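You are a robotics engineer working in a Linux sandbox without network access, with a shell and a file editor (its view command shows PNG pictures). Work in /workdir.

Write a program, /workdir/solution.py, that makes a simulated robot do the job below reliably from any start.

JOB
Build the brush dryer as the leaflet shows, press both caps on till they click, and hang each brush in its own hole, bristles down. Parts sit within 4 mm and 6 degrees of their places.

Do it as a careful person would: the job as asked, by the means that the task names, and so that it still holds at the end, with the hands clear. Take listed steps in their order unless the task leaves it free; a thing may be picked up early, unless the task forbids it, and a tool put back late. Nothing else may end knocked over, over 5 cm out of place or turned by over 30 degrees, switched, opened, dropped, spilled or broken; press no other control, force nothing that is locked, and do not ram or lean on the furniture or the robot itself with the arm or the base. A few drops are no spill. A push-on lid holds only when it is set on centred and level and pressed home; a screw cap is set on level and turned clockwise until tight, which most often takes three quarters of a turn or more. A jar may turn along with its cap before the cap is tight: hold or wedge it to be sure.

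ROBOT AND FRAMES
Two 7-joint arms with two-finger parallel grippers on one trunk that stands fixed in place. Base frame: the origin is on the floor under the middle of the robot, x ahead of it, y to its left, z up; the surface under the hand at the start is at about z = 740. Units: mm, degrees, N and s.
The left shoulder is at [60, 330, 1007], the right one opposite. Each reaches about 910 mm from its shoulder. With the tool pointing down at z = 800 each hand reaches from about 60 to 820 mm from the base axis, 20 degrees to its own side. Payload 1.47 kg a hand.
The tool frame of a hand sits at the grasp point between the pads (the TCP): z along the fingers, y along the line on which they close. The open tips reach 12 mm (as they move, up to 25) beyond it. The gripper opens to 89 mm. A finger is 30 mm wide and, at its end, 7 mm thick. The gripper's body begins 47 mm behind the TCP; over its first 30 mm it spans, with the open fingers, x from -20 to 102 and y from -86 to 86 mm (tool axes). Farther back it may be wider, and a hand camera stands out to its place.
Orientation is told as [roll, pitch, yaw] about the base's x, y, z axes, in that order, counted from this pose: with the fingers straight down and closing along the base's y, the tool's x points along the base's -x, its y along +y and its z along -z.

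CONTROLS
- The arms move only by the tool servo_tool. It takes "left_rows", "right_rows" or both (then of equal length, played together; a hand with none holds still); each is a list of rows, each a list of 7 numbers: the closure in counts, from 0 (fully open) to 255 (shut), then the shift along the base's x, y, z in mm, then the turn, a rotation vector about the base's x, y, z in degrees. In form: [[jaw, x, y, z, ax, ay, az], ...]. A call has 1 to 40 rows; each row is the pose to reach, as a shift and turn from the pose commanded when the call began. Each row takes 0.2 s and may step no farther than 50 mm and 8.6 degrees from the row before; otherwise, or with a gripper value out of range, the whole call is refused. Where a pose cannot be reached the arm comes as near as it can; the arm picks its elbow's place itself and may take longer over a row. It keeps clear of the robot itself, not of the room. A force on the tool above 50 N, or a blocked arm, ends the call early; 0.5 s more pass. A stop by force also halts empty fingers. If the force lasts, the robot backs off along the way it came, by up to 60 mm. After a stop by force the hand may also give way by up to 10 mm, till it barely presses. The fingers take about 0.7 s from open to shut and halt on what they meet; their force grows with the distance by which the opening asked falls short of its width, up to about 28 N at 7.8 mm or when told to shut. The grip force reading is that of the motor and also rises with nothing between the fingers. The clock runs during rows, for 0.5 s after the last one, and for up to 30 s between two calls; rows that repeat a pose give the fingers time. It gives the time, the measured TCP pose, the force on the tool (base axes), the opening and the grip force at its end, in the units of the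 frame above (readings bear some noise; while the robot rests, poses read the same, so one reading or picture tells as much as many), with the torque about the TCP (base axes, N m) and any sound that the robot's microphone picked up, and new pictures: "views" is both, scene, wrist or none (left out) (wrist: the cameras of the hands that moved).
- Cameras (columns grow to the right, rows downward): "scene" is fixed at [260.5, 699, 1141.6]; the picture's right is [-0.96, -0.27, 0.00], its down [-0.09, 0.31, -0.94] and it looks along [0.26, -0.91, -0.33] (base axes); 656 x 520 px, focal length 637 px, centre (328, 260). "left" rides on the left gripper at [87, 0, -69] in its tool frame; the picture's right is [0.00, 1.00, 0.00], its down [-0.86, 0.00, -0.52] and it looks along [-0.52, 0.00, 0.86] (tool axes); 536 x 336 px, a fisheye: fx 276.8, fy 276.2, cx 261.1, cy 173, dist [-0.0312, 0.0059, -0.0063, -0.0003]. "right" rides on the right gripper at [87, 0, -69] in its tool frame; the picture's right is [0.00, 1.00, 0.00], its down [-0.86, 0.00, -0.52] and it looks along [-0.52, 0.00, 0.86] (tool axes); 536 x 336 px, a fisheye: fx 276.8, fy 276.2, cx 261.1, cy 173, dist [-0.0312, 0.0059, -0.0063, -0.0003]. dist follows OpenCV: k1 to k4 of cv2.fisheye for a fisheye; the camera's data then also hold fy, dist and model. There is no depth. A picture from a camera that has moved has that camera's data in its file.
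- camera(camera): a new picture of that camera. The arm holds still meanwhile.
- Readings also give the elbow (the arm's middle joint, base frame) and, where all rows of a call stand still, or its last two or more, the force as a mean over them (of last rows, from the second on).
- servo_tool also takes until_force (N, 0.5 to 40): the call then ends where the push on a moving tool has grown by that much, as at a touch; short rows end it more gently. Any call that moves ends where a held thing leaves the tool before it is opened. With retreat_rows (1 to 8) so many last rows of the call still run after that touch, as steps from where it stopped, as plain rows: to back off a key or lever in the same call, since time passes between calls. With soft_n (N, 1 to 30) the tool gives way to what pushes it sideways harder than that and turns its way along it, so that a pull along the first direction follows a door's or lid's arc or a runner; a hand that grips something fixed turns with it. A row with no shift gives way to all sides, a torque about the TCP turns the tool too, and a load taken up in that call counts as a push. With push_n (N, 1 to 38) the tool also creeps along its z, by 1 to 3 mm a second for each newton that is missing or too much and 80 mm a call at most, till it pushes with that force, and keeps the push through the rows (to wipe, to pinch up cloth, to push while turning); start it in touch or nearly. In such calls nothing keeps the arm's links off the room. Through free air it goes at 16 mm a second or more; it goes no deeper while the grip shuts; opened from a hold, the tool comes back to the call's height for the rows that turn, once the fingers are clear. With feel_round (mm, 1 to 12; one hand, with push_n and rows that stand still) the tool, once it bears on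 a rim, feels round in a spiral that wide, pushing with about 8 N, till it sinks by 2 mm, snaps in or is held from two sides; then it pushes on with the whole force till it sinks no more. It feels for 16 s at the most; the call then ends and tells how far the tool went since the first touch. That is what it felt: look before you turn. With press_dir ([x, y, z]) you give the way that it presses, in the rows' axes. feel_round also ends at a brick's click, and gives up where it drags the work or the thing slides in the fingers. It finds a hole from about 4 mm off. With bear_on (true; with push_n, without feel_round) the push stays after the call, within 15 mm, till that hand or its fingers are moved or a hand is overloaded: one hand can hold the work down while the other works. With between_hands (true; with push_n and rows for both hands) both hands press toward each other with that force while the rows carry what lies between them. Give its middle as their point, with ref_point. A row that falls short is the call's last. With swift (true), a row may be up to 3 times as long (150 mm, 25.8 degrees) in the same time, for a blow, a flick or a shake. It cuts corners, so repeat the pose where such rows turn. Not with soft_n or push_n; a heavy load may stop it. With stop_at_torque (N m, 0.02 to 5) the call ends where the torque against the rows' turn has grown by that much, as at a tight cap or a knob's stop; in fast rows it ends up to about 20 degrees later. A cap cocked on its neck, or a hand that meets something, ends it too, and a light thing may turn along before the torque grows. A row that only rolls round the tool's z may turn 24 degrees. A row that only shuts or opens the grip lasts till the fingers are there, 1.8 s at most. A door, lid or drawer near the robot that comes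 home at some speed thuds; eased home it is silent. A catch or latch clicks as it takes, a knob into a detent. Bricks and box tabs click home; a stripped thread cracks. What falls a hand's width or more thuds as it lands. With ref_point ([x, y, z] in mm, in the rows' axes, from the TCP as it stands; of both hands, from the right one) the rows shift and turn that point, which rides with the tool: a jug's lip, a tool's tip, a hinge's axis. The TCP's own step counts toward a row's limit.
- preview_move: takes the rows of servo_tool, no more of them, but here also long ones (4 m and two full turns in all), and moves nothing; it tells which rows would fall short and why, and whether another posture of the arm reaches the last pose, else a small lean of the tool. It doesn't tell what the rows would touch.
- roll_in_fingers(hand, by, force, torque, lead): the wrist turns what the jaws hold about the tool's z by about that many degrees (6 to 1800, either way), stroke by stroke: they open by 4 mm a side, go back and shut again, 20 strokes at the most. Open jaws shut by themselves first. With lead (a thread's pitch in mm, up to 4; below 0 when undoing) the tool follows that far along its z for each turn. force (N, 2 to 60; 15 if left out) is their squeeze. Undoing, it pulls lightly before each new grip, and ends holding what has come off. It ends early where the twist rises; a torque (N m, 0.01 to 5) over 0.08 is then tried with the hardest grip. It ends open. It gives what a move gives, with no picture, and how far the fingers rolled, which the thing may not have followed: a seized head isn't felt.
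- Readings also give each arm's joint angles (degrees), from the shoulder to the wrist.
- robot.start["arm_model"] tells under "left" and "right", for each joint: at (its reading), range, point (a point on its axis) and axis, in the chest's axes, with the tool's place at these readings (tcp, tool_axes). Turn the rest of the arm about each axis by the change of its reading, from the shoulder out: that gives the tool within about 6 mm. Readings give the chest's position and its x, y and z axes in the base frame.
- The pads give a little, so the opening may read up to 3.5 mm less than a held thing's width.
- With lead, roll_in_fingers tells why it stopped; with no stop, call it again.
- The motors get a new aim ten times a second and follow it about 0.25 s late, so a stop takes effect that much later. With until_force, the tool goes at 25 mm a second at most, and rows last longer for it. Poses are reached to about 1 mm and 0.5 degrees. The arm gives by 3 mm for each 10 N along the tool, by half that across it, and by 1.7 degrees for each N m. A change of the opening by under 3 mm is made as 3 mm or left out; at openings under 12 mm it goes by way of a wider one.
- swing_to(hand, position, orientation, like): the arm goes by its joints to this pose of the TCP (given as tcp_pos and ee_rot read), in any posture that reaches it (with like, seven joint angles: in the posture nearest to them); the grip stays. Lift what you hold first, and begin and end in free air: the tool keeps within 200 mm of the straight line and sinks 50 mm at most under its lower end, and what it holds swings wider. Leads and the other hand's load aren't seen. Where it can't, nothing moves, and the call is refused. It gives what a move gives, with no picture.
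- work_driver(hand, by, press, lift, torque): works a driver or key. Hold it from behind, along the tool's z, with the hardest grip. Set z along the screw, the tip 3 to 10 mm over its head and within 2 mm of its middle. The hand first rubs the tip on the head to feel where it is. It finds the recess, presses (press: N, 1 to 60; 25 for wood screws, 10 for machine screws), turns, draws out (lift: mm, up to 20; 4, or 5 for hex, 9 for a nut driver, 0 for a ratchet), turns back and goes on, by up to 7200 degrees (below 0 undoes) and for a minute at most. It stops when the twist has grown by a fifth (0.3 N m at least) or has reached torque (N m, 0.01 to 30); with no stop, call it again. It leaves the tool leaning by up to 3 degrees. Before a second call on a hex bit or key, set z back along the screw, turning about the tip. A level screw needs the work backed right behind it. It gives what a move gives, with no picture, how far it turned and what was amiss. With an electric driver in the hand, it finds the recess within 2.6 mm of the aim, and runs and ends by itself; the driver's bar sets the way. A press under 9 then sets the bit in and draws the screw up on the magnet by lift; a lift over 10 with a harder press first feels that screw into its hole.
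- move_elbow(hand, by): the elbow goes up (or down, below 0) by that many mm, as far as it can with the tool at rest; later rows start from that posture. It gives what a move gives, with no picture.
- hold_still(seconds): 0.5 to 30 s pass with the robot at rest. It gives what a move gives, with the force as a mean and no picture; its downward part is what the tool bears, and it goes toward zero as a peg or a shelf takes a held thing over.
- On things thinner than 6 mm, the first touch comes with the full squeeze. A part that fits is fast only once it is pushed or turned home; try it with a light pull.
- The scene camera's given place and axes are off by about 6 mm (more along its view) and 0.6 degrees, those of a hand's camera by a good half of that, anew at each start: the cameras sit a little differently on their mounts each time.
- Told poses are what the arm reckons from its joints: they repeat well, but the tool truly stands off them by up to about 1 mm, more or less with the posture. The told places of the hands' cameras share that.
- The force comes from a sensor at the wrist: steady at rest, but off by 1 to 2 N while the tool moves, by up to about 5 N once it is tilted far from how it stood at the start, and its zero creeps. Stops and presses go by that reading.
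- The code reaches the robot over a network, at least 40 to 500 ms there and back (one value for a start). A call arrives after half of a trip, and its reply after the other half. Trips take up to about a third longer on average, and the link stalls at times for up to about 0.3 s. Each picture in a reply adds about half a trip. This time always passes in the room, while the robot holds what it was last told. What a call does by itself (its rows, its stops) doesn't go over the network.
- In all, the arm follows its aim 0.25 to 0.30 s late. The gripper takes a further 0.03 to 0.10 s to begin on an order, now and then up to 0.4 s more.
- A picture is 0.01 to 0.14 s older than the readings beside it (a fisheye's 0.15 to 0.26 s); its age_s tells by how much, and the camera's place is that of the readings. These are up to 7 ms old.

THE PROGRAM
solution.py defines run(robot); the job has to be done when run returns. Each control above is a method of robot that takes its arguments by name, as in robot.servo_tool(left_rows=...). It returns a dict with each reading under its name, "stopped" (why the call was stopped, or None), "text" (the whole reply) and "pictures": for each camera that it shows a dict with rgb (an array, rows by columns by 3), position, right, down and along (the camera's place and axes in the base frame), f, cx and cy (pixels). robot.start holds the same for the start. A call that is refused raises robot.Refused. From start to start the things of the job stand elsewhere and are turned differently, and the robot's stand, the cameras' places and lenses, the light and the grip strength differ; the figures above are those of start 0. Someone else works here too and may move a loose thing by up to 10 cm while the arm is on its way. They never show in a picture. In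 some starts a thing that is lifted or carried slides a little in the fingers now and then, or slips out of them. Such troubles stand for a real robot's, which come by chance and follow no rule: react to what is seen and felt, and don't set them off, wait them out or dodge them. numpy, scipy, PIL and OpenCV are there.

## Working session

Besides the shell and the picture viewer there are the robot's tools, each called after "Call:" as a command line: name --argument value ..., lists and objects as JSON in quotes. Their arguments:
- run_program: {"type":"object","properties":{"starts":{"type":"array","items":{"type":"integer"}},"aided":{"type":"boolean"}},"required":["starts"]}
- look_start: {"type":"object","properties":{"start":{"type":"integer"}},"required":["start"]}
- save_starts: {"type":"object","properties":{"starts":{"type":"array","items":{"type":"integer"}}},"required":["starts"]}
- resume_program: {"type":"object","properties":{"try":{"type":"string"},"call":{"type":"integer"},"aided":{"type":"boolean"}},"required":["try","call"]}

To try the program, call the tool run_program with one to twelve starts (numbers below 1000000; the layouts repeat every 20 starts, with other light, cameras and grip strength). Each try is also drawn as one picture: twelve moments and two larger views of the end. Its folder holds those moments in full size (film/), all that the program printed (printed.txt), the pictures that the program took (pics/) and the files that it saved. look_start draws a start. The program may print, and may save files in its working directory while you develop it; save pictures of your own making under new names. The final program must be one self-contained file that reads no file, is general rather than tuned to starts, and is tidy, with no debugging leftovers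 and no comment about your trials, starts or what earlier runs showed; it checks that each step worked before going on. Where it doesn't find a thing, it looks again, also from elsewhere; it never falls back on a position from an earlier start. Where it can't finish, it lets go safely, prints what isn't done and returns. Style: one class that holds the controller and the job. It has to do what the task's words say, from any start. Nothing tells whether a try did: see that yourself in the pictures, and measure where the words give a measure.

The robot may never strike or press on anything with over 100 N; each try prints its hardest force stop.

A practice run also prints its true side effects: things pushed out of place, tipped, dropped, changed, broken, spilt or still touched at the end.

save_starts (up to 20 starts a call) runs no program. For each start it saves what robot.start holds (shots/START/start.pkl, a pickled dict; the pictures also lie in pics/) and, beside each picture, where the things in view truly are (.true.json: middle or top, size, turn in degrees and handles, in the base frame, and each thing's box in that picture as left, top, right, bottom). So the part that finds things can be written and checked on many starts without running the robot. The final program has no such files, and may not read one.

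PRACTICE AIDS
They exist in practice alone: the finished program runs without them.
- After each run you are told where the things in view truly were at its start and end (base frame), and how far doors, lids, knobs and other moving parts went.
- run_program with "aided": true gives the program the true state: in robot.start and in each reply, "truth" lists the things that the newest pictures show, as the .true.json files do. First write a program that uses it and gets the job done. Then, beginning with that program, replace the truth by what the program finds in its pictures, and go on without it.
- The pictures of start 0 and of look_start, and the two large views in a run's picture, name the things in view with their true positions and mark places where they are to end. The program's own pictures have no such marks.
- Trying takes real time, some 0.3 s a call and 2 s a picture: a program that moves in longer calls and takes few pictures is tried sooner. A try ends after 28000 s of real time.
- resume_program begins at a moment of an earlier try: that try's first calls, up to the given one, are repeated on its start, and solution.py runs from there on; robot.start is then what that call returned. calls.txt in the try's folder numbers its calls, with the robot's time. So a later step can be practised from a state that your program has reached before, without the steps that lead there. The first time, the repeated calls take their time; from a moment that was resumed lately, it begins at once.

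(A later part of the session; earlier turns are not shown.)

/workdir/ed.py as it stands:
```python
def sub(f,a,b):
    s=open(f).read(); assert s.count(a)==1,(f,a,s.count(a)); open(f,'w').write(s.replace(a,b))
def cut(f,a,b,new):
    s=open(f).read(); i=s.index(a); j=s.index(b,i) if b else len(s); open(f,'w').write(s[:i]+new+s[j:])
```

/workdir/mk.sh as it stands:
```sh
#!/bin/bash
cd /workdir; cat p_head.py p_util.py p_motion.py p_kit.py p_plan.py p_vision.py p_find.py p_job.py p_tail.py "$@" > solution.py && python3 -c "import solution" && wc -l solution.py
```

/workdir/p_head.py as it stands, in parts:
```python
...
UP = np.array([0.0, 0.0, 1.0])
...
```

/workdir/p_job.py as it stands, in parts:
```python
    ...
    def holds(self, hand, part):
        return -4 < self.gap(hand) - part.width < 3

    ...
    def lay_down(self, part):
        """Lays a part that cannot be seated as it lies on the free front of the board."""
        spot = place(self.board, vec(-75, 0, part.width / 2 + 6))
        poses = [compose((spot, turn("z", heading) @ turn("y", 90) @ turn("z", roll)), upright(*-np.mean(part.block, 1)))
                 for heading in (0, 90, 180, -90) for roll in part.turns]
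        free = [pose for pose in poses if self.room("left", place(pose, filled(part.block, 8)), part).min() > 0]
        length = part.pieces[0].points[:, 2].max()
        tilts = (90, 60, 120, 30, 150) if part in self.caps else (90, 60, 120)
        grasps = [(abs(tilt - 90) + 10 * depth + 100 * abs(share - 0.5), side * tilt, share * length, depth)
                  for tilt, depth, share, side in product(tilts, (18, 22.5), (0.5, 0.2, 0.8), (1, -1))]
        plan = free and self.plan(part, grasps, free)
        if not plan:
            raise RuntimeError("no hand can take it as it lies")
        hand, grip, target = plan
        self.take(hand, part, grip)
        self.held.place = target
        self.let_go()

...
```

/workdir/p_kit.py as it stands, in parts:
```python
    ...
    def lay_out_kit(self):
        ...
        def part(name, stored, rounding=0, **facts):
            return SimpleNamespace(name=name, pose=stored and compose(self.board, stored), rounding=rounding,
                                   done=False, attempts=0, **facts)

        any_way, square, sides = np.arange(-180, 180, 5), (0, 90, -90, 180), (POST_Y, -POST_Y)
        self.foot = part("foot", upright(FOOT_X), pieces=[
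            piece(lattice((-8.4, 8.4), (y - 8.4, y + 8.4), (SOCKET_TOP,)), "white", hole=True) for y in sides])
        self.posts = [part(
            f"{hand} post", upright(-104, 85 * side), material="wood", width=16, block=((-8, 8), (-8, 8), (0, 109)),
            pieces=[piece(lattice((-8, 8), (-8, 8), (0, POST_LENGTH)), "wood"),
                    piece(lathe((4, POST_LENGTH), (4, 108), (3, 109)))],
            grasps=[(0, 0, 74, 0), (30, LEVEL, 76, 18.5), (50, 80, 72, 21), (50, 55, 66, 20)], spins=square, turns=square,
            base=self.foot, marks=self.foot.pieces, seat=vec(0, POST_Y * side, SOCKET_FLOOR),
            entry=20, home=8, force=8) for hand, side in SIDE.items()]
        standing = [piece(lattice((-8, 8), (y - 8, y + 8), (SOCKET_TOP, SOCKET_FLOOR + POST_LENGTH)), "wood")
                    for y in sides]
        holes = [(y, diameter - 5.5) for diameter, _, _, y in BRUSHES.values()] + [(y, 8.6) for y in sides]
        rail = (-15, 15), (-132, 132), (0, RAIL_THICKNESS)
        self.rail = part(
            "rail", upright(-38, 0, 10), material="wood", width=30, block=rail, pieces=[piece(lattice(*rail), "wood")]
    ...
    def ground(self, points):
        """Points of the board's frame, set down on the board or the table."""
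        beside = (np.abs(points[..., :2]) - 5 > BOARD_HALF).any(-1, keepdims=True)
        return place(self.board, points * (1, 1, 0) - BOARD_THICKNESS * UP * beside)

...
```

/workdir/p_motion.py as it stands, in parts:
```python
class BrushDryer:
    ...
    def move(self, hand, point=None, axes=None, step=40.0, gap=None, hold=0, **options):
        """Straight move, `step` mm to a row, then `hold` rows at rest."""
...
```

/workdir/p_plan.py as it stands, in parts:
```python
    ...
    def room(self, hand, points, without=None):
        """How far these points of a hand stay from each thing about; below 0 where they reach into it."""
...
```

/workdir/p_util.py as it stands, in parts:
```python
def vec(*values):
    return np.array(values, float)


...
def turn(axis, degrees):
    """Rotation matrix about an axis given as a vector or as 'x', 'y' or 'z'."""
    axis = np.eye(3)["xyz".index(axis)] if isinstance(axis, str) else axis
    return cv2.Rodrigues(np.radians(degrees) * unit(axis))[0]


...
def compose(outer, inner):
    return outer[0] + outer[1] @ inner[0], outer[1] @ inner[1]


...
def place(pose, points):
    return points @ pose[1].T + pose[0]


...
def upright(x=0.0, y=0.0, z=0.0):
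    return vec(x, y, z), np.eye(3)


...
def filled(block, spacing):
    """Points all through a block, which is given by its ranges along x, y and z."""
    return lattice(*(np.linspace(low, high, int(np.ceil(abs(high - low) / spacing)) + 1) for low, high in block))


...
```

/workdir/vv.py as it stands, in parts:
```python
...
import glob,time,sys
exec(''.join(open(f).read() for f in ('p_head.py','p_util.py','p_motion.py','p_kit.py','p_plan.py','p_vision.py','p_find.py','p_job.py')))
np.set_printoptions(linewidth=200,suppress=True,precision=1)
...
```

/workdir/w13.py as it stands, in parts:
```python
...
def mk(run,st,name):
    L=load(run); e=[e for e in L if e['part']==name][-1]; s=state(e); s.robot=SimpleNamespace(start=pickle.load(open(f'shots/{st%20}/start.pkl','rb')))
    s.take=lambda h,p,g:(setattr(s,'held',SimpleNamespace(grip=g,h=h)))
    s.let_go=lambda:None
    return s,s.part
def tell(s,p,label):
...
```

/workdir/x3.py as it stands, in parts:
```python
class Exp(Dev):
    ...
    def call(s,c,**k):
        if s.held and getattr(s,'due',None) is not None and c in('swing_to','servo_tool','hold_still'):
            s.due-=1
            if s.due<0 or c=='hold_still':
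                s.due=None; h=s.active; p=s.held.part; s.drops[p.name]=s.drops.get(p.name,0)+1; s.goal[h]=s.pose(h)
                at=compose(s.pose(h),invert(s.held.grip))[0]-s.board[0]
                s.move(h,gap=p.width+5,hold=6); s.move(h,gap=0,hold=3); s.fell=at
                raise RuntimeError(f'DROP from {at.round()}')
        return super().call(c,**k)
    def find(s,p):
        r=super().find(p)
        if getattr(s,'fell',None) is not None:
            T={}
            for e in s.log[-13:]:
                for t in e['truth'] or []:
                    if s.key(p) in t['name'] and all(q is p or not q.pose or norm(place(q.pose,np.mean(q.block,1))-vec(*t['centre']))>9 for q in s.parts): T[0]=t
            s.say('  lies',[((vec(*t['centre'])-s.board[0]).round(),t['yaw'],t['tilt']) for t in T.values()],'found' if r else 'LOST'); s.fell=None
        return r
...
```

```bash
cd /workdir && python3 - <<'E'
from ed import *
cut('p_job.py',"        spot = place(self.board, vec(-75","        free = ","""        middle = upright(*-np.mean(part.block, 1))
        poses = [compose(compose(self.board, (vec(x, 0, part.width / 2 + 6), axes @ turn("z", roll))), middle)
                 for x, axes in ((-75, turn("x", 90)), (-88, turn("x", -90)), (-88, turn("y", -90)))
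                 for roll in part.turns]
""")
sub('p_kit.py',"(50, 55, 66, 20)]","(50, -45, 62, 31)]")
E
cat > w14.py <<'E'
from w13 import *
rng=np.random.default_rng(int(sys.argv[1]))
for st in (45,47,53,50):
    s,p=mk(f'029_start{st}',st,'left post'); p=s.posts[0]
    for c in s.caps: c.pose=None
    for k in range(6):
        while 1:
            xy=rng.uniform((-150,-200),(150,200)); h=rng.uniform(0,360)
            p.pose=compose((s.ground(vec(*xy,0))+8*UP,turn('z',h)@turn('y',90)),upright(*-np.mean(p.block,1)))
            if s.room('left',place(p.pose,filled(p.block,8))+1*UP,p).min()>0: break
        tell(s,p,f'{st} {xy.round()} {h:.0f}')
E
OMP_NUM_THREADS=1 python3 w14.py 1 > /tmp/a.txt & OMP_NUM_THREADS=1 python3 w13.py; wait; cat /tmp/a.txt
```

```text
50 post: LAY right grip [-15.6   0.   33. ] pick z [ 0.1  0.  -1. ] put z [ 0.   0.5 -0.9] then True 1s
53 cap: LAY right grip [-12.5  14.9  -7.8] pick z [ 0.6  0.6 -0.5] put z [-0.   0.5 -0.9] then True 8s
48 (125, 343) 1: LAY left grip [19.5 -0.  -7.8] pick z [ 0.9  0.  -0.5] put z [ 0.   0.5 -0.9] then True 8s
5 (157, 123) 1: NONE 7s
42 (-123, 207) 16: LAY left grip [-15.4  -2.7  -5.6] pick z [-0.1  0.1 -1. ] put z [-0.  -0.5 -0.9] then True 6s
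9 (162, -95) 2: NONE 6s
9 (162, -95) 5: LAY right grip [-22.2   3.9   8.5] pick z [ 0.2 -0.  -1. ] put z [ 0.  0. -1.] then True 5s
9 (162, -95) 8: NONE 6s
9 (-170, -95) 1: LAY right grip [18.8  5.  -7.8] pick z [ 0.8 -0.2 -0.5] put z [-0.  -0.5 -0.9] then True 8s
9 (120, -95) 1: NONE 9s
45 [-142.  101.] 194: direct left grip [-18.5   0.   76.5] pick z [ 0.  0. -1.] put z [ 1. -0. -0.] 0s
45 [-138.   11.] 165: direct left grip [-21.9   0.   83.9] pick z [ 0.7 -0.2 -0.7] put z [-0.  -0.7 -0.7] 0s
45 [-131.   57.] 307: direct left grip [-18.5   0.   76.5] pick z [-0.  0. -1.] put z [ 1. -0. -0.] 0s
45 [3. 4.] 271: NONE 0s
45 [-143.   69.] 331: LAY left grip [-18.   0.  42.] pick z [-0. -0. -1.] put z [ 0. -0. -1.] then True 1s
45 [-118.   53.] 137: LAY left grip [-18.   0.  42.] pick z [ 0.  0. -1.] put z [ 0. -0. -1.] then True 1s
47 [-128.  -97.] 275: direct left grip [-21.9   0.   83.9] pick z [-0.1  0.7 -0.7] put z [-0.7 -0.  -0.7] 0s
47 [142. 110.] 285: direct left grip [-21.9   0.   83.9] pick z [-0.2  0.7 -0.7] put z [-0.7 -0.  -0.7] 0s
47 [139. -39.] 106: direct left grip [-21.9   0.   83.9] pick z [ 0.2 -0.7 -0.7] put z [-0.7 -0.  -0.7] 0s
47 [ 122. -193.] 109: direct right grip [-21.9   0.   83.9] pick z [ 0.2 -0.7 -0.7] put z [-0.   0.7 -0.7] 0s
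47 [-104.    4.] 52: direct left grip [-21.9   0.   83.9] pick z [-0.4 -0.6 -0.7] put z [-0.7 -0.  -0.7] 0s
47 [136. 119.] 242: LAY left grip [-18.   0.  42.] pick z [-0.  0. -1.] put z [ 0.  0. -1.] then True 1s
53 [-115.  -56.] 34: direct left grip [-21.9   0.   83.9] pick z [-0.6 -0.4 -0.7] put z [-0.   0.7 -0.7] 0s
53 [139. 101.] 122: direct left grip [-21.9   0.   83.9] pick z [ 0.4 -0.6 -0.7] put z [-0.   0.7 -0.7] 0s
53 [-116.  -14.] 33: direct left grip [-21.9   0.   83.9] pick z [-0.6 -0.4 -0.7] put z [-0.   0.7 -0.7] 0s
53 [-143. -174.] 347: LAY right grip [-18.   0.  42.] pick z [-0. -0. -1.] put z [ 0.  0. -1.] then True 1s
53 [140. -17.] 301: LAY left grip [-18.   0.  42.] pick z [-0. -0. -1.] put z [ 0.  0. -1.] then True 1s
53 [-133.  -46.] 202: direct left grip [-21.9   0.   83.9] pick z [ 0.7  0.3 -0.7] put z [-0.   0.7 -0.7] 0s
50 [-130. -179.] 76: LAY right grip [-22.5   0.   16.8] pick z [ 0. -0. -1.] put z [ 0. -0. -1.] then True 1s
50 [-136. -173.] 29: direct right grip [-18.5   0.   76.5] pick z [-0. -0. -1.] put z [ 1.  0. -0.] 0s
50 [-98.  -6.] 135: direct left grip [-21.9   0.   83.9] pick z [ 0.5 -0.5 -0.7] put z [ 0.  -0.7 -0.7] 0s
50 [-122. -116.] 357: LAY right grip [-22.5   0.   16.8] pick z [-0. -0. -1.] put z [ 0. -0. -1.] then True 1s
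50 [-119.  -43.] 49: direct left grip [-20.7   0.   75.6] pick z [-0.1 -0.1 -1. ] put z [ 1.   0.  -0.2] 0s
50 [125. 142.] 80: direct left grip [-18.5   0.   76.5] pick z [-0. -0. -1.] put z [ 1.  0. -0.] 0s
```

```bash
cd /workdir && python3 - <<'E'
from ed import *
sub('x3.py',"s.move(h,gap=0,hold=3); s.fell=at","s.fell=at; s.gone=True")
sub('x3.py',"    def find(s,p):","    def holds(s,h,p): return not getattr(s,'gone',0) and super().holds(h,p)\n    def find(s,p):\n        s.gone=False\n        return s.find2(p)\n    def find2(s,p):")
E
(cat x3.py; echo "SEED=0; LIMIT=1; CHANCE=dict(brush=.5); NOBRUSH=False") > xa.py; ./mk.sh dev.py xa.py
```

```text
1152 solution.py
```

Call:
run_program --starts '[60,61,62,63,64,65,66,67,68,69,72,74]' --aided true

```text
start 60: the program ran to its end; ended at 1319 s after 919 calls; force stops 0; side effects: none; picture: runs/030_start60/film.png
truly, at the start (base frame, mm): brush rail middle [480.0, -55.0, 765.0], turned -90.0 degrees; square post middle [414.0, 30.0, 802.0], turned -90.0 degrees; square post middle [414.0, -140.0, 802.0], turned -90.0 degrees; pink blush brush middle [500.0, -262.0, 769.0], turned -90.0 degrees; black buffing brush middle [503.0, 196.0, 768.0], turned -90.0 degrees; teal contour brush middle [502.0, 112.0, 767.0], turned -90.0 degrees; red concealer brush middle [505.0, -304.0, 766.0], turned -90.0 degrees; purple blending brush middle [504.0, 154.0, 765.0], turned -90.0 degrees; yellow liner brush middle [508.0, -220.0, 764.0], turned -90.0 degrees; post cap middle [395.0, 151.0, 756.0], turned 178.0 degrees; post cap middle [421.0, -187.0, 756.0], turned -95.0 degrees; green work board middle [518.0, -55.0, 756.0], turned -90.0 degrees; dryer foot middle [573.0, -55.0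, 761.0], turned -90.0 degrees
truly, at the end (base frame, mm): brush rail middle [574.0, -55.0, 845.0], turned -90.0 degrees; square post middle [573.0, 63.0, 808.0], turned -90.0 degrees; square post middle [573.0, -173.0, 808.0], turned -90.0 degrees; pink blush brush middle [574.0, 32.0, 866.0], turned -71.0 degrees; black buffing brush middle [571.0, 89.0, 764.0], turned 96.0 degrees; teal contour brush middle [502.0, 112.0, 767.0], turned -90.0 degrees; red concealer brush middle [574.0, -73.0, 870.0], turned 143.0 degrees; purple blending brush middle [574.0, -107.0, 870.0], turned -140.0 degrees; yellow liner brush middle [574.0, -142.0, 873.0], turned 146.0 degrees; post cap middle [573.0, 63.0, 861.0], turned 178.0 degrees; post cap middle [573.0, -173.0, 861.0], turned -74.0 degrees
black brush: DROP from [-29. 107. 162.]
  lies [(array([ 49., 143.,  24.]), 130.0, 99)] found
LAY DOWN black brush
black brush: no hand can take it as it lies
LAY DOWN black brush
black brush: no hand can take it as it lies
LAY DOWN black brush
black brush: no hand can take it as it lies
LAY DOWN black brush
black brush: no hand can take it as it lies
LAY DOWN black brush
black brush: no hand can take it as it lies
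teal brush: the fingers met something
teal brush: the fingers met something
teal brush: the fingers met something
teal brush: the fingers met something
teal brush: the fingers met something
teal brush: the fingers met something
red brush: DROP from [ -43. -140.  134.]
  lies [(array([ -18., -115.,   14.]), 76.0, 83)] found
purple brush: DROP from [-32. 208. 216.]
  lies [(array([-17., 208.,  17.]), -89.0, 90)] found
yellow brush: DROP from [ -37. -164.   56.]
  lies [(array([ -15., -165.,   16.]), 88.0, 90)] found
Not done: black brush, teal brush
t 1318.5 calls 919 pecks {}

start 61: the program ran to its end; ended at 1210 s after 836 calls; force stops 0; side effects: none; picture: runs/030_start61/film.png
truly, at the start (base frame, mm): brush rail middle [430.0, -55.0, 765.0], turned -90.0 degrees; square post middle [364.0, 30.0, 802.0], turned -90.0 degrees; square post middle [364.0, -140.0, 802.0], turned -90.0 degrees; pink blush brush middle [450.0, -262.0, 769.0], turned -90.0 degrees; black buffing brush middle [453.0, 196.0, 768.0], turned -90.0 degrees; teal contour brush middle [452.0, 112.0, 767.0], turned -90.0 degrees; red concealer brush middle [455.0, -304.0, 766.0], turned -90.0 degrees; purple blending brush middle [454.0, 154.0, 765.0], turned -90.0 degrees; yellow liner brush middle [458.0, -220.0, 764.0], turned -90.0 degrees; post cap middle [289.0, -122.0, 749.0], turned 106.0 degrees; post cap middle [282.0, -167.0, 749.0], turned 150.0 degrees; green work board middle [468.0, -55.0, 756.0], turned -90.0 degrees; dryer foot middle [523.0, -55.0, 761.0], turned -90.0 degrees; dryer leaflet middle [736.0, -29.0, 873.0], turned -87.0 degrees
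truly, at the end (base frame, mm): brush rail middle [523.0, -54.0, 845.0], turned -90.0 degrees; square post middle [523.0, 63.0, 808.0], turned -89.0 degrees; square post middle [524.0, -172.0, 808.0], turned -90.0 degrees; pink blush brush middle [523.0, 33.0, 866.0], turned -96.0 degrees; black buffing brush middle [523.0, -2.0, 869.0], turned -120.0 degrees; teal contour brush middle [452.0, 112.0, 767.0], turned -90.0 degrees; red concealer brush middle [523.0, -72.0, 870.0], turned 29.0 degrees; purple blending brush middle [454.0, 154.0, 765.0], turned -90.0 degrees; yellow liner brush middle [523.0, -142.0, 873.0], turned 119.0 degrees; post cap middle [523.0, 63.0, 861.0], turned 108.0 degrees; post cap middle [524.0, -172.0, 861.0], turned 150.0 degrees
black brush: DROP from [ 56.  52. 189.]
  lies [(array([ 55.,  53., 121.]), -120.0, 0)] found
LAY DOWN black brush
black brush: no hand can take it as it lies
LAY DOWN black brush
black brush: no hand can take it as it lies
LAY DOWN black brush
black brush: no hand can take it as it lies
LAY DOWN black brush
black brush: no hand can take it as it lies
LAY DOWN black brush
black brush: no hand can take it as it lies
LAY DOWN teal brush
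teal brush: no hand can take it as it lies
LAY DOWN teal brush
teal brush: no hand can take it as it lies
LAY DOWN teal brush
teal brush: no hand can take it as it lies
LAY DOWN teal brush
teal brush: no hand can take it as it lies
LAY DOWN teal brush
teal brush: no hand can take it as it lies
LAY DOWN teal brush
teal brush: no hand can take it as it lies
red brush: DROP from [ -42. -193.  113.]
  lies [(array([ -24., -204.,   18.]), 90.0, 91)] found
LAY DOWN purple brush
purple brush: no hand can take it as it lies
LAY DOWN purple brush
purple brush: no hand can take it as it lies
LAY DOWN purple brush
purple brush: no hand can take it as it lies
LAY DOWN purple brush
purple brush: no hand can take it as it lies
LAY DOWN purple brush
purple brush: no hand can take it as it lies
LAY DOWN purple brush
purple brush: no hand can take it as it lies
yellow brush: DROP from [ -31. -165.   56.]
  lies [(array([ -12., -165.,   16.]), 90.0, 90)] found
Not done: black brush, teal brush, purple brush
t 1209.7 calls 836 pecks {}

start 62: the program ran to its end; ended at 1587 s after 1073 calls; force stops 0; side effects: none; picture: runs/030_start62/film.png
truly, at the start (base frame, mm): brush rail middle [530.0, 45.0, 765.0], turned -90.0 degrees; square post middle [464.0, 130.0, 802.0], turned -90.0 degrees; square post middle [464.0, -40.0, 802.0], turned -90.0 degrees; pink blush brush middle [550.0, -162.0, 769.0], turned -90.0 degrees; black buffing brush middle [553.0, 296.0, 768.0], turned -90.0 degrees; teal contour brush middle [552.0, 212.0, 767.0], turned -90.0 degrees; red concealer brush middle [555.0, -204.0, 766.0], turned -90.0 degrees; purple blending brush middle [554.0, 254.0, 765.0], turned -90.0 degrees; yellow liner brush middle [558.0, -120.0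, 764.0], turned -90.0 degrees; post cap middle [404.0, -124.0, 749.0], turned -84.0 degrees; post cap middle [409.0, 244.0, 749.0], turned 92.0 degrees; green work board middle [568.0, 45.0, 756.0], turned -90.0 degrees; dryer foot middle [623.0, 45.0, 761.0], turned -90.0 degrees; dryer leaflet middle [858.0, 36.0, 873.0], turned -95.0 degrees
truly, at the end (base frame, mm): brush rail middle [623.0, 45.0, 845.0], turned -90.0 degrees; square post middle [623.0, 163.0, 808.0], turned -90.0 degrees; square post middle [623.0, -73.0, 808.0], turned -90.0 degrees; pink blush brush middle [623.0, 132.0, 866.0], turned -100.0 degrees; black buffing brush middle [623.0, 98.0, 869.0], turned -64.0 degrees; teal contour brush middle [623.0, 62.0, 868.0], turned -80.0 degrees; red concealer brush middle [583.0, -104.0, 757.0], turned -89.0 degrees; purple blending brush middle [542.0, 183.0, 758.0], turned -83.0 degrees; yellow liner brush middle [623.0, -43.0, 873.0], turned 99.0 degrees; post cap middle [623.0, -73.0, 861.0], turned -84.0 degrees; post cap middle [623.0, 162.0, 861.0], turned -29.0 degrees
left cap: it has slid too far in the fingers
pink brush: DROP from [ 54.  87. 194.]
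  lies [(array([ 54.,  87., 118.]), -123.0, 0)] found
black brush: DROP from [-42. 153. 172.]
  lies [(array([-16., 126.,  17.]), -65.0, 82)] found
LAY DOWN black brush
teal brush: DROP from [-27.  50. 192.]
  lies [(array([11., 66., 71.]), -78.0, 32)] found
red brush: DROP from [ -38. -141.  130.]
  lies [(array([  15., -149.,    9.]), -89.0, 87)] found
LAY DOWN red brush
red brush: no hand can take it as it lies
LAY DOWN red brush
red brush: no hand can take it as it lies
LAY DOWN red brush
red brush: no hand can take it as it lies
LAY DOWN red brush
red brush: no hand can take it as it lies
LAY DOWN red brush
red brush: no hand can take it as it lies
purple brush: DROP from [-39.  81. 198.]
  lies [(array([-26., 137.,  10.]), -83.0, 86)] found
LAY DOWN purple brush
purple brush: no hand can take it as it lies
LAY DOWN purple brush
purple brush: no hand can take it as it lies
LAY DOWN purple brush
purple brush: no hand can take it as it lies
LAY DOWN purple brush
purple brush: no hand can take it as it lies
LAY DOWN purple brush
purple brush: no hand can take it as it lies
yellow brush: DROP from [ -32. -166.   56.]
  lies [(array([ -11., -167.,   16.]), 89.0, 90)] found
Not done: red brush, purple brush
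t 1586.6 calls 1073 pecks {'left cap': 12, 'black brush': 2}

start 63: the program ran to its end; ended at 896 s after 641 calls; force stops 0; side effects: none; picture: runs/030_start63/film.png
truly, at the start (base frame, mm): brush rail middle [530.0, -5.0, 765.0], turned -90.0 degrees; square post middle [464.0, 80.0, 802.0], turned -90.0 degrees; square post middle [464.0, -90.0, 802.0], turned -90.0 degrees; pink blush brush middle [550.0, -212.0, 769.0], turned -90.0 degrees; black buffing brush middle [553.0, 246.0, 768.0], turned -90.0 degrees; teal contour brush middle [552.0, 162.0, 767.0], turned -90.0 degrees; red concealer brush middle [555.0, -254.0, 766.0], turned -90.0 degrees; purple blending brush middle [554.0, 204.0, 765.0], turned -90.0 degrees; yellow liner brush middle [558.0, -170.0, 764.0], turned -90.0 degrees; post cap middle [549.0, 318.0, 749.0], turned -1.0 degrees; post cap middle [528.0, -311.0, 749.0], turned -175.0 degrees; green work board middle [568.0, -5.0, 756.0], turned -90.0 degrees; dryer foot middle [623.0, -5.0, 761.0], turned -90.0 degrees
truly, at the end (base frame, mm): brush rail middle [623.0, -4.0, 845.0], turned -90.0 degrees; square post middle [624.0, 113.0, 808.0], turned -90.0 degrees; square post middle [623.0, -123.0, 808.0], turned -90.0 degrees; pink blush brush middle [623.0, 84.0, 866.0], turned -81.0 degrees; black buffing brush middle [624.0, 49.0, 869.0], turned -86.0 degrees; teal contour brush middle [624.0, 13.0, 868.0], turned -69.0 degrees; red concealer brush middle [624.0, -22.0, 870.0], turned -97.0 degrees; purple blending brush middle [623.0, -56.0, 870.0], turned 82.0 degrees; yellow liner brush middle [623.0, -92.0, 873.0], turned -126.0 degrees; post cap middle [624.0, 113.0, 861.0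], turned -13.0 degrees; post cap middle [623.0, -123.0, 861.0], turned -175.0 degrees
pink brush: DROP from [ 56.  87. 195.]
  lies [(array([ 55.,  88., 118.]), -78.0, 0)] found
purple brush: DROP from [-15. -58. 189.]
  lies [(array([-94., -51.,   7.]), -96.0, 90)] found
purple brush: the fingers met something
purple brush: the fingers met something
The dryer is built and all brushes hang in it.
t 896.0 calls 641 pecks {}

start 64: the program ran to its end; ended at 934 s after 668 calls; force stops 0; side effects: none; picture: runs/030_start64/film.png
truly, at the start (base frame, mm): brush rail middle [430.0, -55.0, 765.0], turned -90.0 degrees; square post middle [364.0, 30.0, 802.0], turned -90.0 degrees; square post middle [364.0, -140.0, 802.0], turned -90.0 degrees; pink blush brush middle [450.0, -262.0, 769.0], turned -90.0 degrees; black buffing brush middle [453.0, 196.0, 768.0], turned -90.0 degrees; teal contour brush middle [452.0, 112.0, 767.0], turned -90.0 degrees; red concealer brush middle [455.0, -304.0, 766.0], turned -90.0 degrees; purple blending brush middle [454.0, 154.0, 765.0], turned -90.0 degrees; yellow liner brush middle [458.0, -220.0, 764.0], turned -90.0 degrees; post cap middle [345.0, -92.0, 756.0], turned 93.0 degrees; post cap middle [304.0, -14.0, 749.0], turned -116.0 degrees; green work board middle [468.0, -55.0, 756.0], turned -90.0 degrees; dryer foot middle [523.0, -55.0, 761.0], turned -90.0 degrees
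truly, at the end (base frame, mm): brush rail middle [524.0, -54.0, 845.0], turned -90.0 degrees; square post middle [524.0, 64.0, 808.0], turned -90.0 degrees; square post middle [524.0, -172.0, 808.0], turned -90.0 degrees; pink blush brush middle [524.0, 33.0, 866.0], turned 34.0 degrees; black buffing brush middle [524.0, -2.0, 869.0], turned -56.0 degrees; teal contour brush middle [487.0, 90.0, 762.0], turned 90.0 degrees; red concealer brush middle [524.0, -72.0, 870.0], turned 94.0 degrees; purple blending brush middle [524.0, -106.0, 870.0], turned -96.0 degrees; yellow liner brush middle [524.0, -142.0, 873.0], turned -128.0 degrees; post cap middle [524.0, -172.0, 861.0], turned 96.0 degrees; post cap middle [524.0, 64.0, 861.0], turned -108.0 degrees
teal brush: DROP from [-44.  93. 225.]
  lies [(array([ 19., 143.,  14.]), 89.0, 90)] found
LAY DOWN teal brush
teal brush: no hand can take it as it lies
LAY DOWN teal brush
teal brush: no hand can take it as it lies
LAY DOWN teal brush
teal brush: no hand can take it as it lies
LAY DOWN teal brush
teal brush: no hand can take it as it lies
LAY DOWN teal brush
teal brush: no hand can take it as it lies
red brush: DROP from [-32. -86. 156.]
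  lies [(array([-66., -15.,   8.]), 165.0, 90)] found
Not done: teal brush
t 934.0 calls 668 pecks {}

start 65: the program ran to its end; ended at 2083 s after 1137 calls; force stops 0; side effects: none; picture: runs/030_start65/film.png
truly, at the start (base frame, mm): brush rail middle [580.0, -105.0, 765.0], turned -90.0 degrees; square post middle [514.0, -20.0, 802.0], turned -90.0 degrees; square post middle [514.0, -190.0, 802.0], turned -90.0 degrees; pink blush brush middle [600.0, -312.0, 769.0], turned -90.0 degrees; black buffing brush middle [603.0, 146.0, 768.0], turned -90.0 degrees; teal contour brush middle [602.0, 62.0, 767.0], turned -90.0 degrees; red concealer brush middle [605.0, -354.0, 766.0], turned -90.0 degrees; purple blending brush middle [604.0, 104.0, 765.0], turned -90.0 degrees; yellow liner brush middle [608.0, -270.0, 764.0], turned -90.0 degrees; post cap middle [453.0, -253.0, 749.0], turned -105.0 degrees; post cap middle [482.0, 66.0, 756.0], turned 40.0 degrees; green work board middle [618.0, -105.0, 756.0], turned -90.0 degrees; dryer foot middle [673.0, -105.0, 761.0], turned -90.0 degrees
truly, at the end (base frame, mm): brush rail middle [673.0, -105.0, 845.0], turned -90.0 degrees; square post middle [672.0, 12.0, 808.0], turned -90.0 degrees; square post middle [673.0, -224.0, 808.0], turned -90.0 degrees; pink blush brush middle [701.0, 44.0, 762.0], turned 95.0 degrees; black buffing brush middle [672.0, -53.0, 869.0], turned -122.0 degrees; teal contour brush middle [673.0, -88.0, 868.0], turned -22.0 degrees; red concealer brush middle [657.0, -253.0, 758.0], turned -89.0 degrees; purple blending brush middle [672.0, -158.0, 870.0], turned -106.0 degrees; yellow liner brush middle [672.0, -193.0, 873.0], turned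 12.0 degrees; post cap middle [673.0, -223.0, 861.0], turned -106.0 degrees; post cap middle [672.0, 12.0, 861.0], turned 42.0 degrees
pink brush: DROP from [-13.  93. 197.]
  lies [(array([ 76., 151.,  15.]), 100.0, 94)] found
pink brush: the left hand did not arrive (out of reach)
pink brush: the left hand did not arrive (out of reach)
pink brush: the left hand did not arrive (out of reach)
pink brush: the left hand did not arrive (out of reach)
pink brush: the left hand did not arrive (out of reach)
black brush: DROP from [ 55.  52. 189.]
  lies [(array([ 55.,  53., 121.]), -99.0, 0)] found
LAY DOWN black brush
black brush: the fingers missed it
LAY DOWN black brush
black brush: the left hand did not arrive (out of reach)
LAY DOWN black brush
black brush: the fingers missed it
LAY DOWN black brush
black brush: the fingers missed it
LAY DOWN black brush
black brush: no hand can take it as it lies
LAY DOWN teal brush
teal brush: no hand can take it as it lies
LAY DOWN teal brush
teal brush: DROP from [ 55.  17. 191.]
teal brush: no camera can get there
teal brush: no camera can get there
teal brush: no camera can get there
red brush: DROP from [ -27. -118.  144.]
  lies [(array([  41., -148.,   11.]), -90.0, 89)] found
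LAY DOWN red brush
LAY DOWN red brush
LAY DOWN red brush
red brush: no hand can take it as it lies
LAY DOWN red brush
red brush: no hand can take it as it lies
LAY DOWN red brush
red brush: no hand can take it as it lies
RATTLE yellow brush 54
Not done: pink brush, black brush, teal brush, red brush
t 2082.6 calls 1137 pecks {'right post': 20, 'left cap': 2, 'pink brush': 5, 'red brush': 2}

start 66: the program ran to its end; ended at 984 s after 667 calls; force stops 0; side effects: dryer red on the floor; picture: runs/030_start66/film.png
truly, at the start (base frame, mm): brush rail middle [480.0, 45.0, 765.0], turned -90.0 degrees; square post middle [414.0, 130.0, 802.0], turned -90.0 degrees; square post middle [414.0, -40.0, 802.0], turned -90.0 degrees; pink blush brush middle [500.0, -162.0, 769.0], turned -90.0 degrees; black buffing brush middle [503.0, 296.0, 768.0], turned -90.0 degrees; teal contour brush middle [502.0, 212.0, 767.0], turned -90.0 degrees; red concealer brush middle [505.0, -204.0, 766.0], turned -90.0 degrees; purple blending brush middle [504.0, 254.0, 765.0], turned -90.0 degrees; yellow liner brush middle [508.0, -120.0, 764.0], turned -90.0 degrees; post cap middle [480.0, 345.0, 749.0], turned -25.0 degrees; post cap middle [416.0, -278.0, 749.0], turned 34.0 degrees; green work board middle [518.0, 45.0, 756.0], turned -90.0 degrees; dryer foot middle [573.0, 45.0, 761.0], turned -90.0 degrees
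truly, at the end (base frame, mm): brush rail middle [574.0, 45.0, 845.0], turned -90.0 degrees; square post middle [573.0, 164.0, 808.0], turned -90.0 degrees; square post middle [573.0, -72.0, 808.0], turned -90.0 degrees; pink blush brush middle [574.0, 133.0, 866.0], turned 155.0 degrees; black buffing brush middle [573.0, 98.0, 869.0], turned -87.0 degrees; teal contour brush middle [573.0, 62.0, 868.0], turned -70.0 degrees; purple blending brush middle [574.0, -8.0, 870.0], turned -74.0 degrees; yellow liner brush middle [573.0, -42.0, 873.0], turned -121.0 degrees; post cap middle [573.0, 164.0, 861.0], turned -115.0 degrees; post cap middle [573.0, -72.0, 861.0], turned 35.0 degrees
pink brush: DROP from [-14.  93. 197.]
  lies [(array([ 76., 154.,  25.]), 98.0, 102)] found
red brush: DROP from [-15. -23. 188.]
  lies [(array([-336.,  230., -740.]), 91.0, 90)] LOST
red brush: it is nowhere to be seen
Not done: red brush
t 983.6 calls 667 pecks {}

start 67: the program ran to its end; ended at 1256 s after 929 calls; force stops 0; side effects: none; picture: runs/030_start67/film.png
truly, at the start (base frame, mm): brush rail middle [380.0, 95.0, 765.0], turned -90.0 degrees; square post middle [314.0, 180.0, 802.0], turned -90.0 degrees; square post middle [314.0, 10.0, 802.0], turned -90.0 degrees; pink blush brush middle [400.0, -112.0, 769.0], turned -90.0 degrees; black buffing brush middle [403.0, 346.0, 768.0], turned -90.0 degrees; teal contour brush middle [402.0, 262.0, 767.0], turned -90.0 degrees; red concealer brush middle [405.0, -154.0, 766.0], turned -90.0 degrees; purple blending brush middle [404.0, 304.0, 765.0], turned -90.0 degrees; yellow liner brush middle [408.0, -70.0, 764.0], turned -90.0 degrees; post cap middle [262.0, 111.0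, 749.0], turned 108.0 degrees; post cap middle [252.0, 43.0, 749.0], turned 129.0 degrees; dryer foot middle [473.0, 95.0, 761.0], turned -90.0 degrees; green work board middle [418.0, 95.0, 756.0], turned -90.0 degrees; dryer leaflet middle [726.0, 48.0, 873.0], turned -94.0 degrees
truly, at the end (base frame, mm): brush rail middle [472.0, 95.0, 845.0], turned -90.0 degrees; square post middle [473.0, 213.0, 808.0], turned -90.0 degrees; square post middle [472.0, -23.0, 808.0], turned -90.0 degrees; pink blush brush middle [472.0, 183.0, 866.0], turned -124.0 degrees; black buffing brush middle [473.0, 148.0, 869.0], turned -90.0 degrees; teal contour brush middle [472.0, 113.0, 868.0], turned -46.0 degrees; red concealer brush middle [471.0, 77.0, 870.0], turned 28.0 degrees; purple blending brush middle [416.0, 207.0, 755.0], turned -10.0 degrees; yellow liner brush middle [471.0, 7.0, 873.0], turned -126.0 degrees; post cap middle [473.0, 213.0, 861.0], turned 109.0 degrees; post cap middle [472.0, -23.0, 861.0], turned 126.0 degrees
pink brush: DROP from [-13.  69. 197.]
  lies [(array([ -7., 141.,  31.]), -11.0, 71)] found
teal brush: DROP from [-32. 167.  60.]
  lies [(array([-17., 166.,  20.]), -90.0, 81)] found
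red brush: DROP from [ -40. -153.  122.]
  lies [(array([  12., -197.,   20.]), 110.0, 83)] found
purple brush: DROP from [-29.  25. 191.]
  lies [(array([ -1., 113.,   7.]), -10.0, 90)] found
LAY DOWN purple brush
purple brush: no hand can take it as it lies
LAY DOWN purple brush
purple brush: no hand can take it as it lies
LAY DOWN purple brush
purple brush: no hand can take it as it lies
LAY DOWN purple brush
purple brush: no hand can take it as it lies
LAY DOWN purple brush
purple brush: no hand can take it as it lies
left cap: it is no longer seen in its seat
left cap: it is no longer seen in its seat
pink brush: it is no longer seen in its seat
left cap: it is no longer seen in its seat
left cap: it is no longer seen in its seat
pink brush: it is no longer seen in its seat
left cap: it is no longer seen in its seat
left cap: it is no longer seen in its seat
pink brush: it is no longer seen in its seat
Not done: left cap, pink brush, purple brush
t 1255.5 calls 929 pecks {}

start 68: the program ran to its end; ended at 1316 s after 892 calls; force stops 0; side effects: none; picture: runs/030_start68/film.png
truly, at the start (base frame, mm): brush rail middle [480.0, -55.0, 765.0], turned -90.0 degrees; square post middle [414.0, 30.0, 802.0], turned -90.0 degrees; square post middle [414.0, -140.0, 802.0], turned -90.0 degrees; pink blush brush middle [500.0, -262.0, 769.0], turned -90.0 degrees; black buffing brush middle [503.0, 196.0, 768.0], turned -90.0 degrees; teal contour brush middle [502.0, 112.0, 767.0], turned -90.0 degrees; red concealer brush middle [505.0, -304.0, 766.0], turned -90.0 degrees; purple blending brush middle [504.0, 154.0, 765.0], turned -90.0 degrees; yellow liner brush middle [508.0, -220.0, 764.0], turned -90.0 degrees; post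 cap middle [538.0, 258.0, 749.0], turned -168.0 degrees; post cap middle [355.0, -175.0, 749.0], turned 41.0 degrees; green work board middle [518.0, -55.0, 756.0], turned -90.0 degrees; dryer foot middle [573.0, -55.0, 761.0], turned -90.0 degrees; dryer leaflet middle [821.0, -82.0, 873.0], turned -81.0 degrees
truly, at the end (base frame, mm): brush rail middle [573.0, -54.0, 845.0], turned -90.0 degrees; square post middle [573.0, 63.0, 808.0], turned -90.0 degrees; square post middle [574.0, -173.0, 808.0], turned -90.0 degrees; pink blush brush middle [573.0, 34.0, 866.0], turned -78.0 degrees; black buffing brush middle [573.0, -2.0, 869.0], turned -87.0 degrees; teal contour brush middle [573.0, -37.0, 868.0], turned -31.0 degrees; red concealer brush middle [496.0, -239.0, 756.0], turned 90.0 degrees; purple blending brush middle [550.0, 196.0, 755.0], turned -4.0 degrees; yellow liner brush middle [508.0, -220.0, 764.0], turned -90.0 degrees; post cap middle [573.0, 63.0, 861.0], turned -164.0 degrees; post cap middle [574.0, -173.0, 861.0], turned 41.0 degrees
pink brush: DROP from [ -32. -207.   62.]
  lies [(array([ -18., -207.,   21.]), -90.0, 90)] found
teal brush: DROP from [-41. 134. 240.]
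  lies [(array([-25., 144.,  11.]), -85.0, 86)] found
LAY DOWN teal brush
red brush: DROP from [ -42. -170.  122.]
  lies [(array([ -22., -185.,    8.]), 90.0, 90)] found
LAY DOWN red brush
red brush: no hand can take it as it lies
LAY DOWN red brush
red brush: no hand can take it as it lies
LAY DOWN red brush
red brush: no hand can take it as it lies
LAY DOWN red brush
red brush: no hand can take it as it lies
LAY DOWN red brush
red brush: no hand can take it as it lies
purple brush: DROP from [-39. 143. 210.]
  lies [(array([ 32., 250.,   7.]), -4.0, 90)] found
LAY DOWN purple brush
purple brush: no hand can take it as it lies
LAY DOWN purple brush
purple brush: no hand can take it as it lies
LAY DOWN purple brush
purple brush: no hand can take it as it lies
LAY DOWN purple brush
purple brush: no hand can take it as it lies
LAY DOWN purple brush
purple brush: no hand can take it as it lies
LAY DOWN yellow brush
yellow brush: no hand can take it as it lies
LAY DOWN yellow brush
yellow brush: no hand can take it as it lies
LAY DOWN yellow brush
yellow brush: no hand can take it as it lies
LAY DOWN yellow brush
yellow brush: no hand can take it as it lies
LAY DOWN yellow brush
yellow brush: no hand can take it as it lies
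LAY DOWN yellow brush
yellow brush: no hand can take it as it lies
Not done: red brush, purple brush, yellow brush
t 1315.8 calls 892 pecks {'teal brush': 2}

start 69: the program ran to its end; ended at 1106 s after 806 calls; force stops 0; side effects: none; picture: runs/030_start69/film.png
truly, at the start (base frame, mm): brush rail middle [530.0, 45.0, 765.0], turned -90.0 degrees; square post middle [464.0, 130.0, 802.0], turned -90.0 degrees; square post middle [464.0, -40.0, 802.0], turned -90.0 degrees; pink blush brush middle [550.0, -162.0, 769.0], turned -90.0 degrees; black buffing brush middle [553.0, 296.0, 768.0], turned -90.0 degrees; teal contour brush middle [552.0, 212.0, 767.0], turned -90.0 degrees; red concealer brush middle [555.0, -204.0, 766.0], turned -90.0 degrees; purple blending brush middle [554.0, 254.0, 765.0], turned -90.0 degrees; yellow liner brush middle [558.0, -120.0, 764.0], turned -90.0 degrees; post cap middle [410.0, 265.0, 749.0], turned -89.0 degrees; post cap middle [447.0, -97.0, 756.0], turned 75.0 degrees; green work board middle [568.0, 45.0, 756.0], turned -90.0 degrees; dryer foot middle [623.0, 45.0, 761.0], turned -90.0 degrees
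truly, at the end (base frame, mm): brush rail middle [624.0, 46.0, 845.0], turned -90.0 degrees; square post middle [624.0, 163.0, 808.0], turned -90.0 degrees; square post middle [624.0, -72.0, 808.0], turned -90.0 degrees; pink blush brush middle [624.0, 134.0, 866.0], turned -31.0 degrees; black buffing brush middle [624.0, 99.0, 869.0], turned 90.0 degrees; teal contour brush middle [624.0, 64.0, 868.0], turned 170.0 degrees; red concealer brush middle [623.0, 28.0, 870.0], turned -146.0 degrees; purple blending brush middle [623.0, -6.0, 870.0], turned 93.0 degrees; yellow liner brush middle [624.0, -41.0, 873.0], turned -121.0 degrees; post cap middle [624.0, 164.0, 861.0], turned 145.0 degrees; post cap middle [624.0, -72.0, 861.0], turned 72.0 degrees
black brush: DROP from [-14.  40. 191.]
  lies [(array([-42., -44.,  16.]), -162.0, 83)] found
teal brush: DROP from [-45. 103. 212.]
  lies [(array([-33., 125.,  14.]), 117.0, 84)] found
LAY DOWN teal brush
red brush: DROP from [ -33. -250.   58.]
  lies [(array([ -15., -250.,   18.]), -90.0, 90)] found
purple brush: DROP from [-39.  85. 197.]
  lies [(array([ -4., 116.,  19.]), 135.0, 84)] found
The dryer is built and all brushes hang in it.
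t 1106.4 calls 806 pecks {'right post': 2, 'teal brush': 2}

start 72: the program ran to its end; ended at 1420 s after 1011 calls; force stops 1, the hardest at 50 N; side effects: none; picture: runs/030_start72/film.png
truly, at the start (base frame, mm): brush rail middle [480.0, -55.0, 765.0], turned -90.0 degrees; square post middle [414.0, 30.0, 802.0], turned -90.0 degrees; square post middle [414.0, -140.0, 802.0], turned -90.0 degrees; pink blush brush middle [500.0, -262.0, 769.0], turned -90.0 degrees; black buffing brush middle [503.0, 196.0, 768.0], turned -90.0 degrees; teal contour brush middle [502.0, 112.0, 767.0], turned -90.0 degrees; red concealer brush middle [505.0, -304.0, 766.0], turned -90.0 degrees; purple blending brush middle [504.0, 154.0, 765.0], turned -90.0 degrees; yellow liner brush middle [508.0, -220.0, 764.0], turned -90.0 degrees; post cap middle [486.0, 303.0, 749.0], turned 89.0 degrees; post cap middle [419.0, -26.0, 756.0], turned 66.0 degrees; green work board middle [518.0, -55.0, 756.0], turned -90.0 degrees; dryer foot middle [573.0, -55.0, 761.0], turned -90.0 degrees
truly, at the end (base frame, mm): brush rail middle [574.0, -55.0, 845.0], turned -90.0 degrees; square post middle [574.0, 63.0, 808.0], turned -90.0 degrees; square post middle [573.0, -173.0, 808.0], turned -90.0 degrees; pink blush brush middle [574.0, 33.0, 866.0], turned 165.0 degrees; black buffing brush middle [574.0, -3.0, 869.0], turned 167.0 degrees; teal contour brush middle [574.0, -38.0, 868.0], turned 1.0 degrees; red concealer brush middle [567.0, -203.0, 756.0], turned 88.0 degrees; purple blending brush middle [573.0, -108.0, 870.0], turned 96.0 degrees; yellow liner brush middle [504.0, -221.0, 764.0], turned -87.0 degrees; post cap middle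 [574.0, 63.0, 861.0], turned 92.0 degrees; post cap middle [573.0, -173.0, 861.0], turned 66.0 degrees
black brush: DROP from [-41. 201. 127.]
  lies [(array([-22., 226.,  26.]), 114.0, 84)] found
RATTLE black brush 18
teal brush: DROP from [-15.   5. 211.]
  lies [(array([-92., -35.,   9.]), -68.0, 90)] found
red brush: DROP from [ -36. -134.  139.]
  lies [(array([  48., -149.,   10.]), 93.0, 92)] found
LAY DOWN red brush
red brush: no hand can take it as it lies
LAY DOWN red brush
red brush: no hand can take it as it lies
LAY DOWN red brush
red brush: no hand can take it as it lies
LAY DOWN red brush
red brush: no hand can take it as it lies
LAY DOWN red brush
red brush: no hand can take it as it lies
purple brush: DROP from [-27.  20. 188.]
  lies [(array([ -8., 118.,  12.]), 150.0, 94)] found
LAY DOWN purple brush
yellow brush: the fingers met something
yellow brush: DROP from [ -32. -166.  156.]
  lies [(array([ -14., -167.,   16.]), -87.0, 90)] found
yellow brush: the fingers met something
yellow brush: the fingers met something
yellow brush: the fingers met something
yellow brush: the fingers met something
Not done: red brush, yellow brush
t 1420.3 calls 1011 pecks {'purple brush': 2}

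start 74: the program ran to its end; ended at 1302 s after 695 calls; force stops 0; side effects: none; picture: runs/030_start74/film.png
truly, at the start (base frame, mm): brush rail middle [430.0, -55.0, 765.0], turned -90.0 degrees; square post middle [364.0, 30.0, 802.0], turned -90.0 degrees; square post middle [364.0, -140.0, 802.0], turned -90.0 degrees; pink blush brush middle [450.0, -262.0, 769.0], turned -90.0 degrees; black buffing brush middle [453.0, 196.0, 768.0], turned -90.0 degrees; teal contour brush middle [452.0, 112.0, 767.0], turned -90.0 degrees; red concealer brush middle [455.0, -304.0, 766.0], turned -90.0 degrees; purple blending brush middle [454.0, 154.0, 765.0], turned -90.0 degrees; yellow liner brush middle [458.0, -220.0, 764.0], turned -90.0 degrees; post cap middle [284.0, -78.0, 749.0], turned 50.0 degrees; post cap middle [363.0, -179.0, 756.0], turned 78.0 degrees; green work board middle [468.0, -55.0, 756.0], turned -90.0 degrees; dryer foot middle [523.0, -55.0, 761.0], turned -90.0 degrees; dryer leaflet middle [762.0, -31.0, 873.0], turned -99.0 degrees
truly, at the end (base frame, mm): brush rail middle [523.0, -54.0, 845.0], turned -90.0 degrees; square post middle [523.0, 64.0, 808.0], turned -90.0 degrees; square post middle [523.0, -172.0, 808.0], turned -90.0 degrees; pink blush brush middle [524.0, 34.0, 866.0], turned -127.0 degrees; black buffing brush middle [523.0, -1.0, 869.0], turned 119.0 degrees; teal contour brush middle [523.0, -37.0, 868.0], turned -93.0 degrees; red concealer brush middle [450.0, -238.0, 756.0], turned 90.0 degrees; purple blending brush middle [524.0, -106.0, 870.0], turned -97.0 degrees; yellow liner brush middle [458.0, -220.0, 764.0], turned -90.0 degrees; post cap middle [523.0,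 64.0, 861.0], turned 53.0 degrees; post cap middle [523.0, -172.0, 861.0], turned 79.0 degrees
black brush: DROP from [-43. 155. 146.]
  lies [(array([-28., 226.,  26.]), 85.0, 86)] found
RATTLE black brush 21
red brush: DROP from [ -43. -169.  124.]
  lies [(array([ -18., -184.,    8.]), 90.0, 90)] found
LAY DOWN red brush
red brush: no hand can take it as it lies
LAY DOWN red brush
red brush: no hand can take it as it lies
LAY DOWN red brush
red brush: no hand can take it as it lies
LAY DOWN red brush
red brush: no hand can take it as it lies
LAY DOWN red brush
red brush: no hand can take it as it lies
LAY DOWN yellow brush
yellow brush: no hand can take it as it lies
LAY DOWN yellow brush
yellow brush: no hand can take it as it lies
LAY DOWN yellow brush
yellow brush: no hand can take it as it lies
LAY DOWN yellow brush
yellow brush: no hand can take it as it lies
LAY DOWN yellow brush
yellow brush: no hand can take it as it lies
LAY DOWN yellow brush
yellow brush: no hand can take it as it lies
Not done: red brush, yellow brush
t 1301.8 calls 695 pecks {}
```

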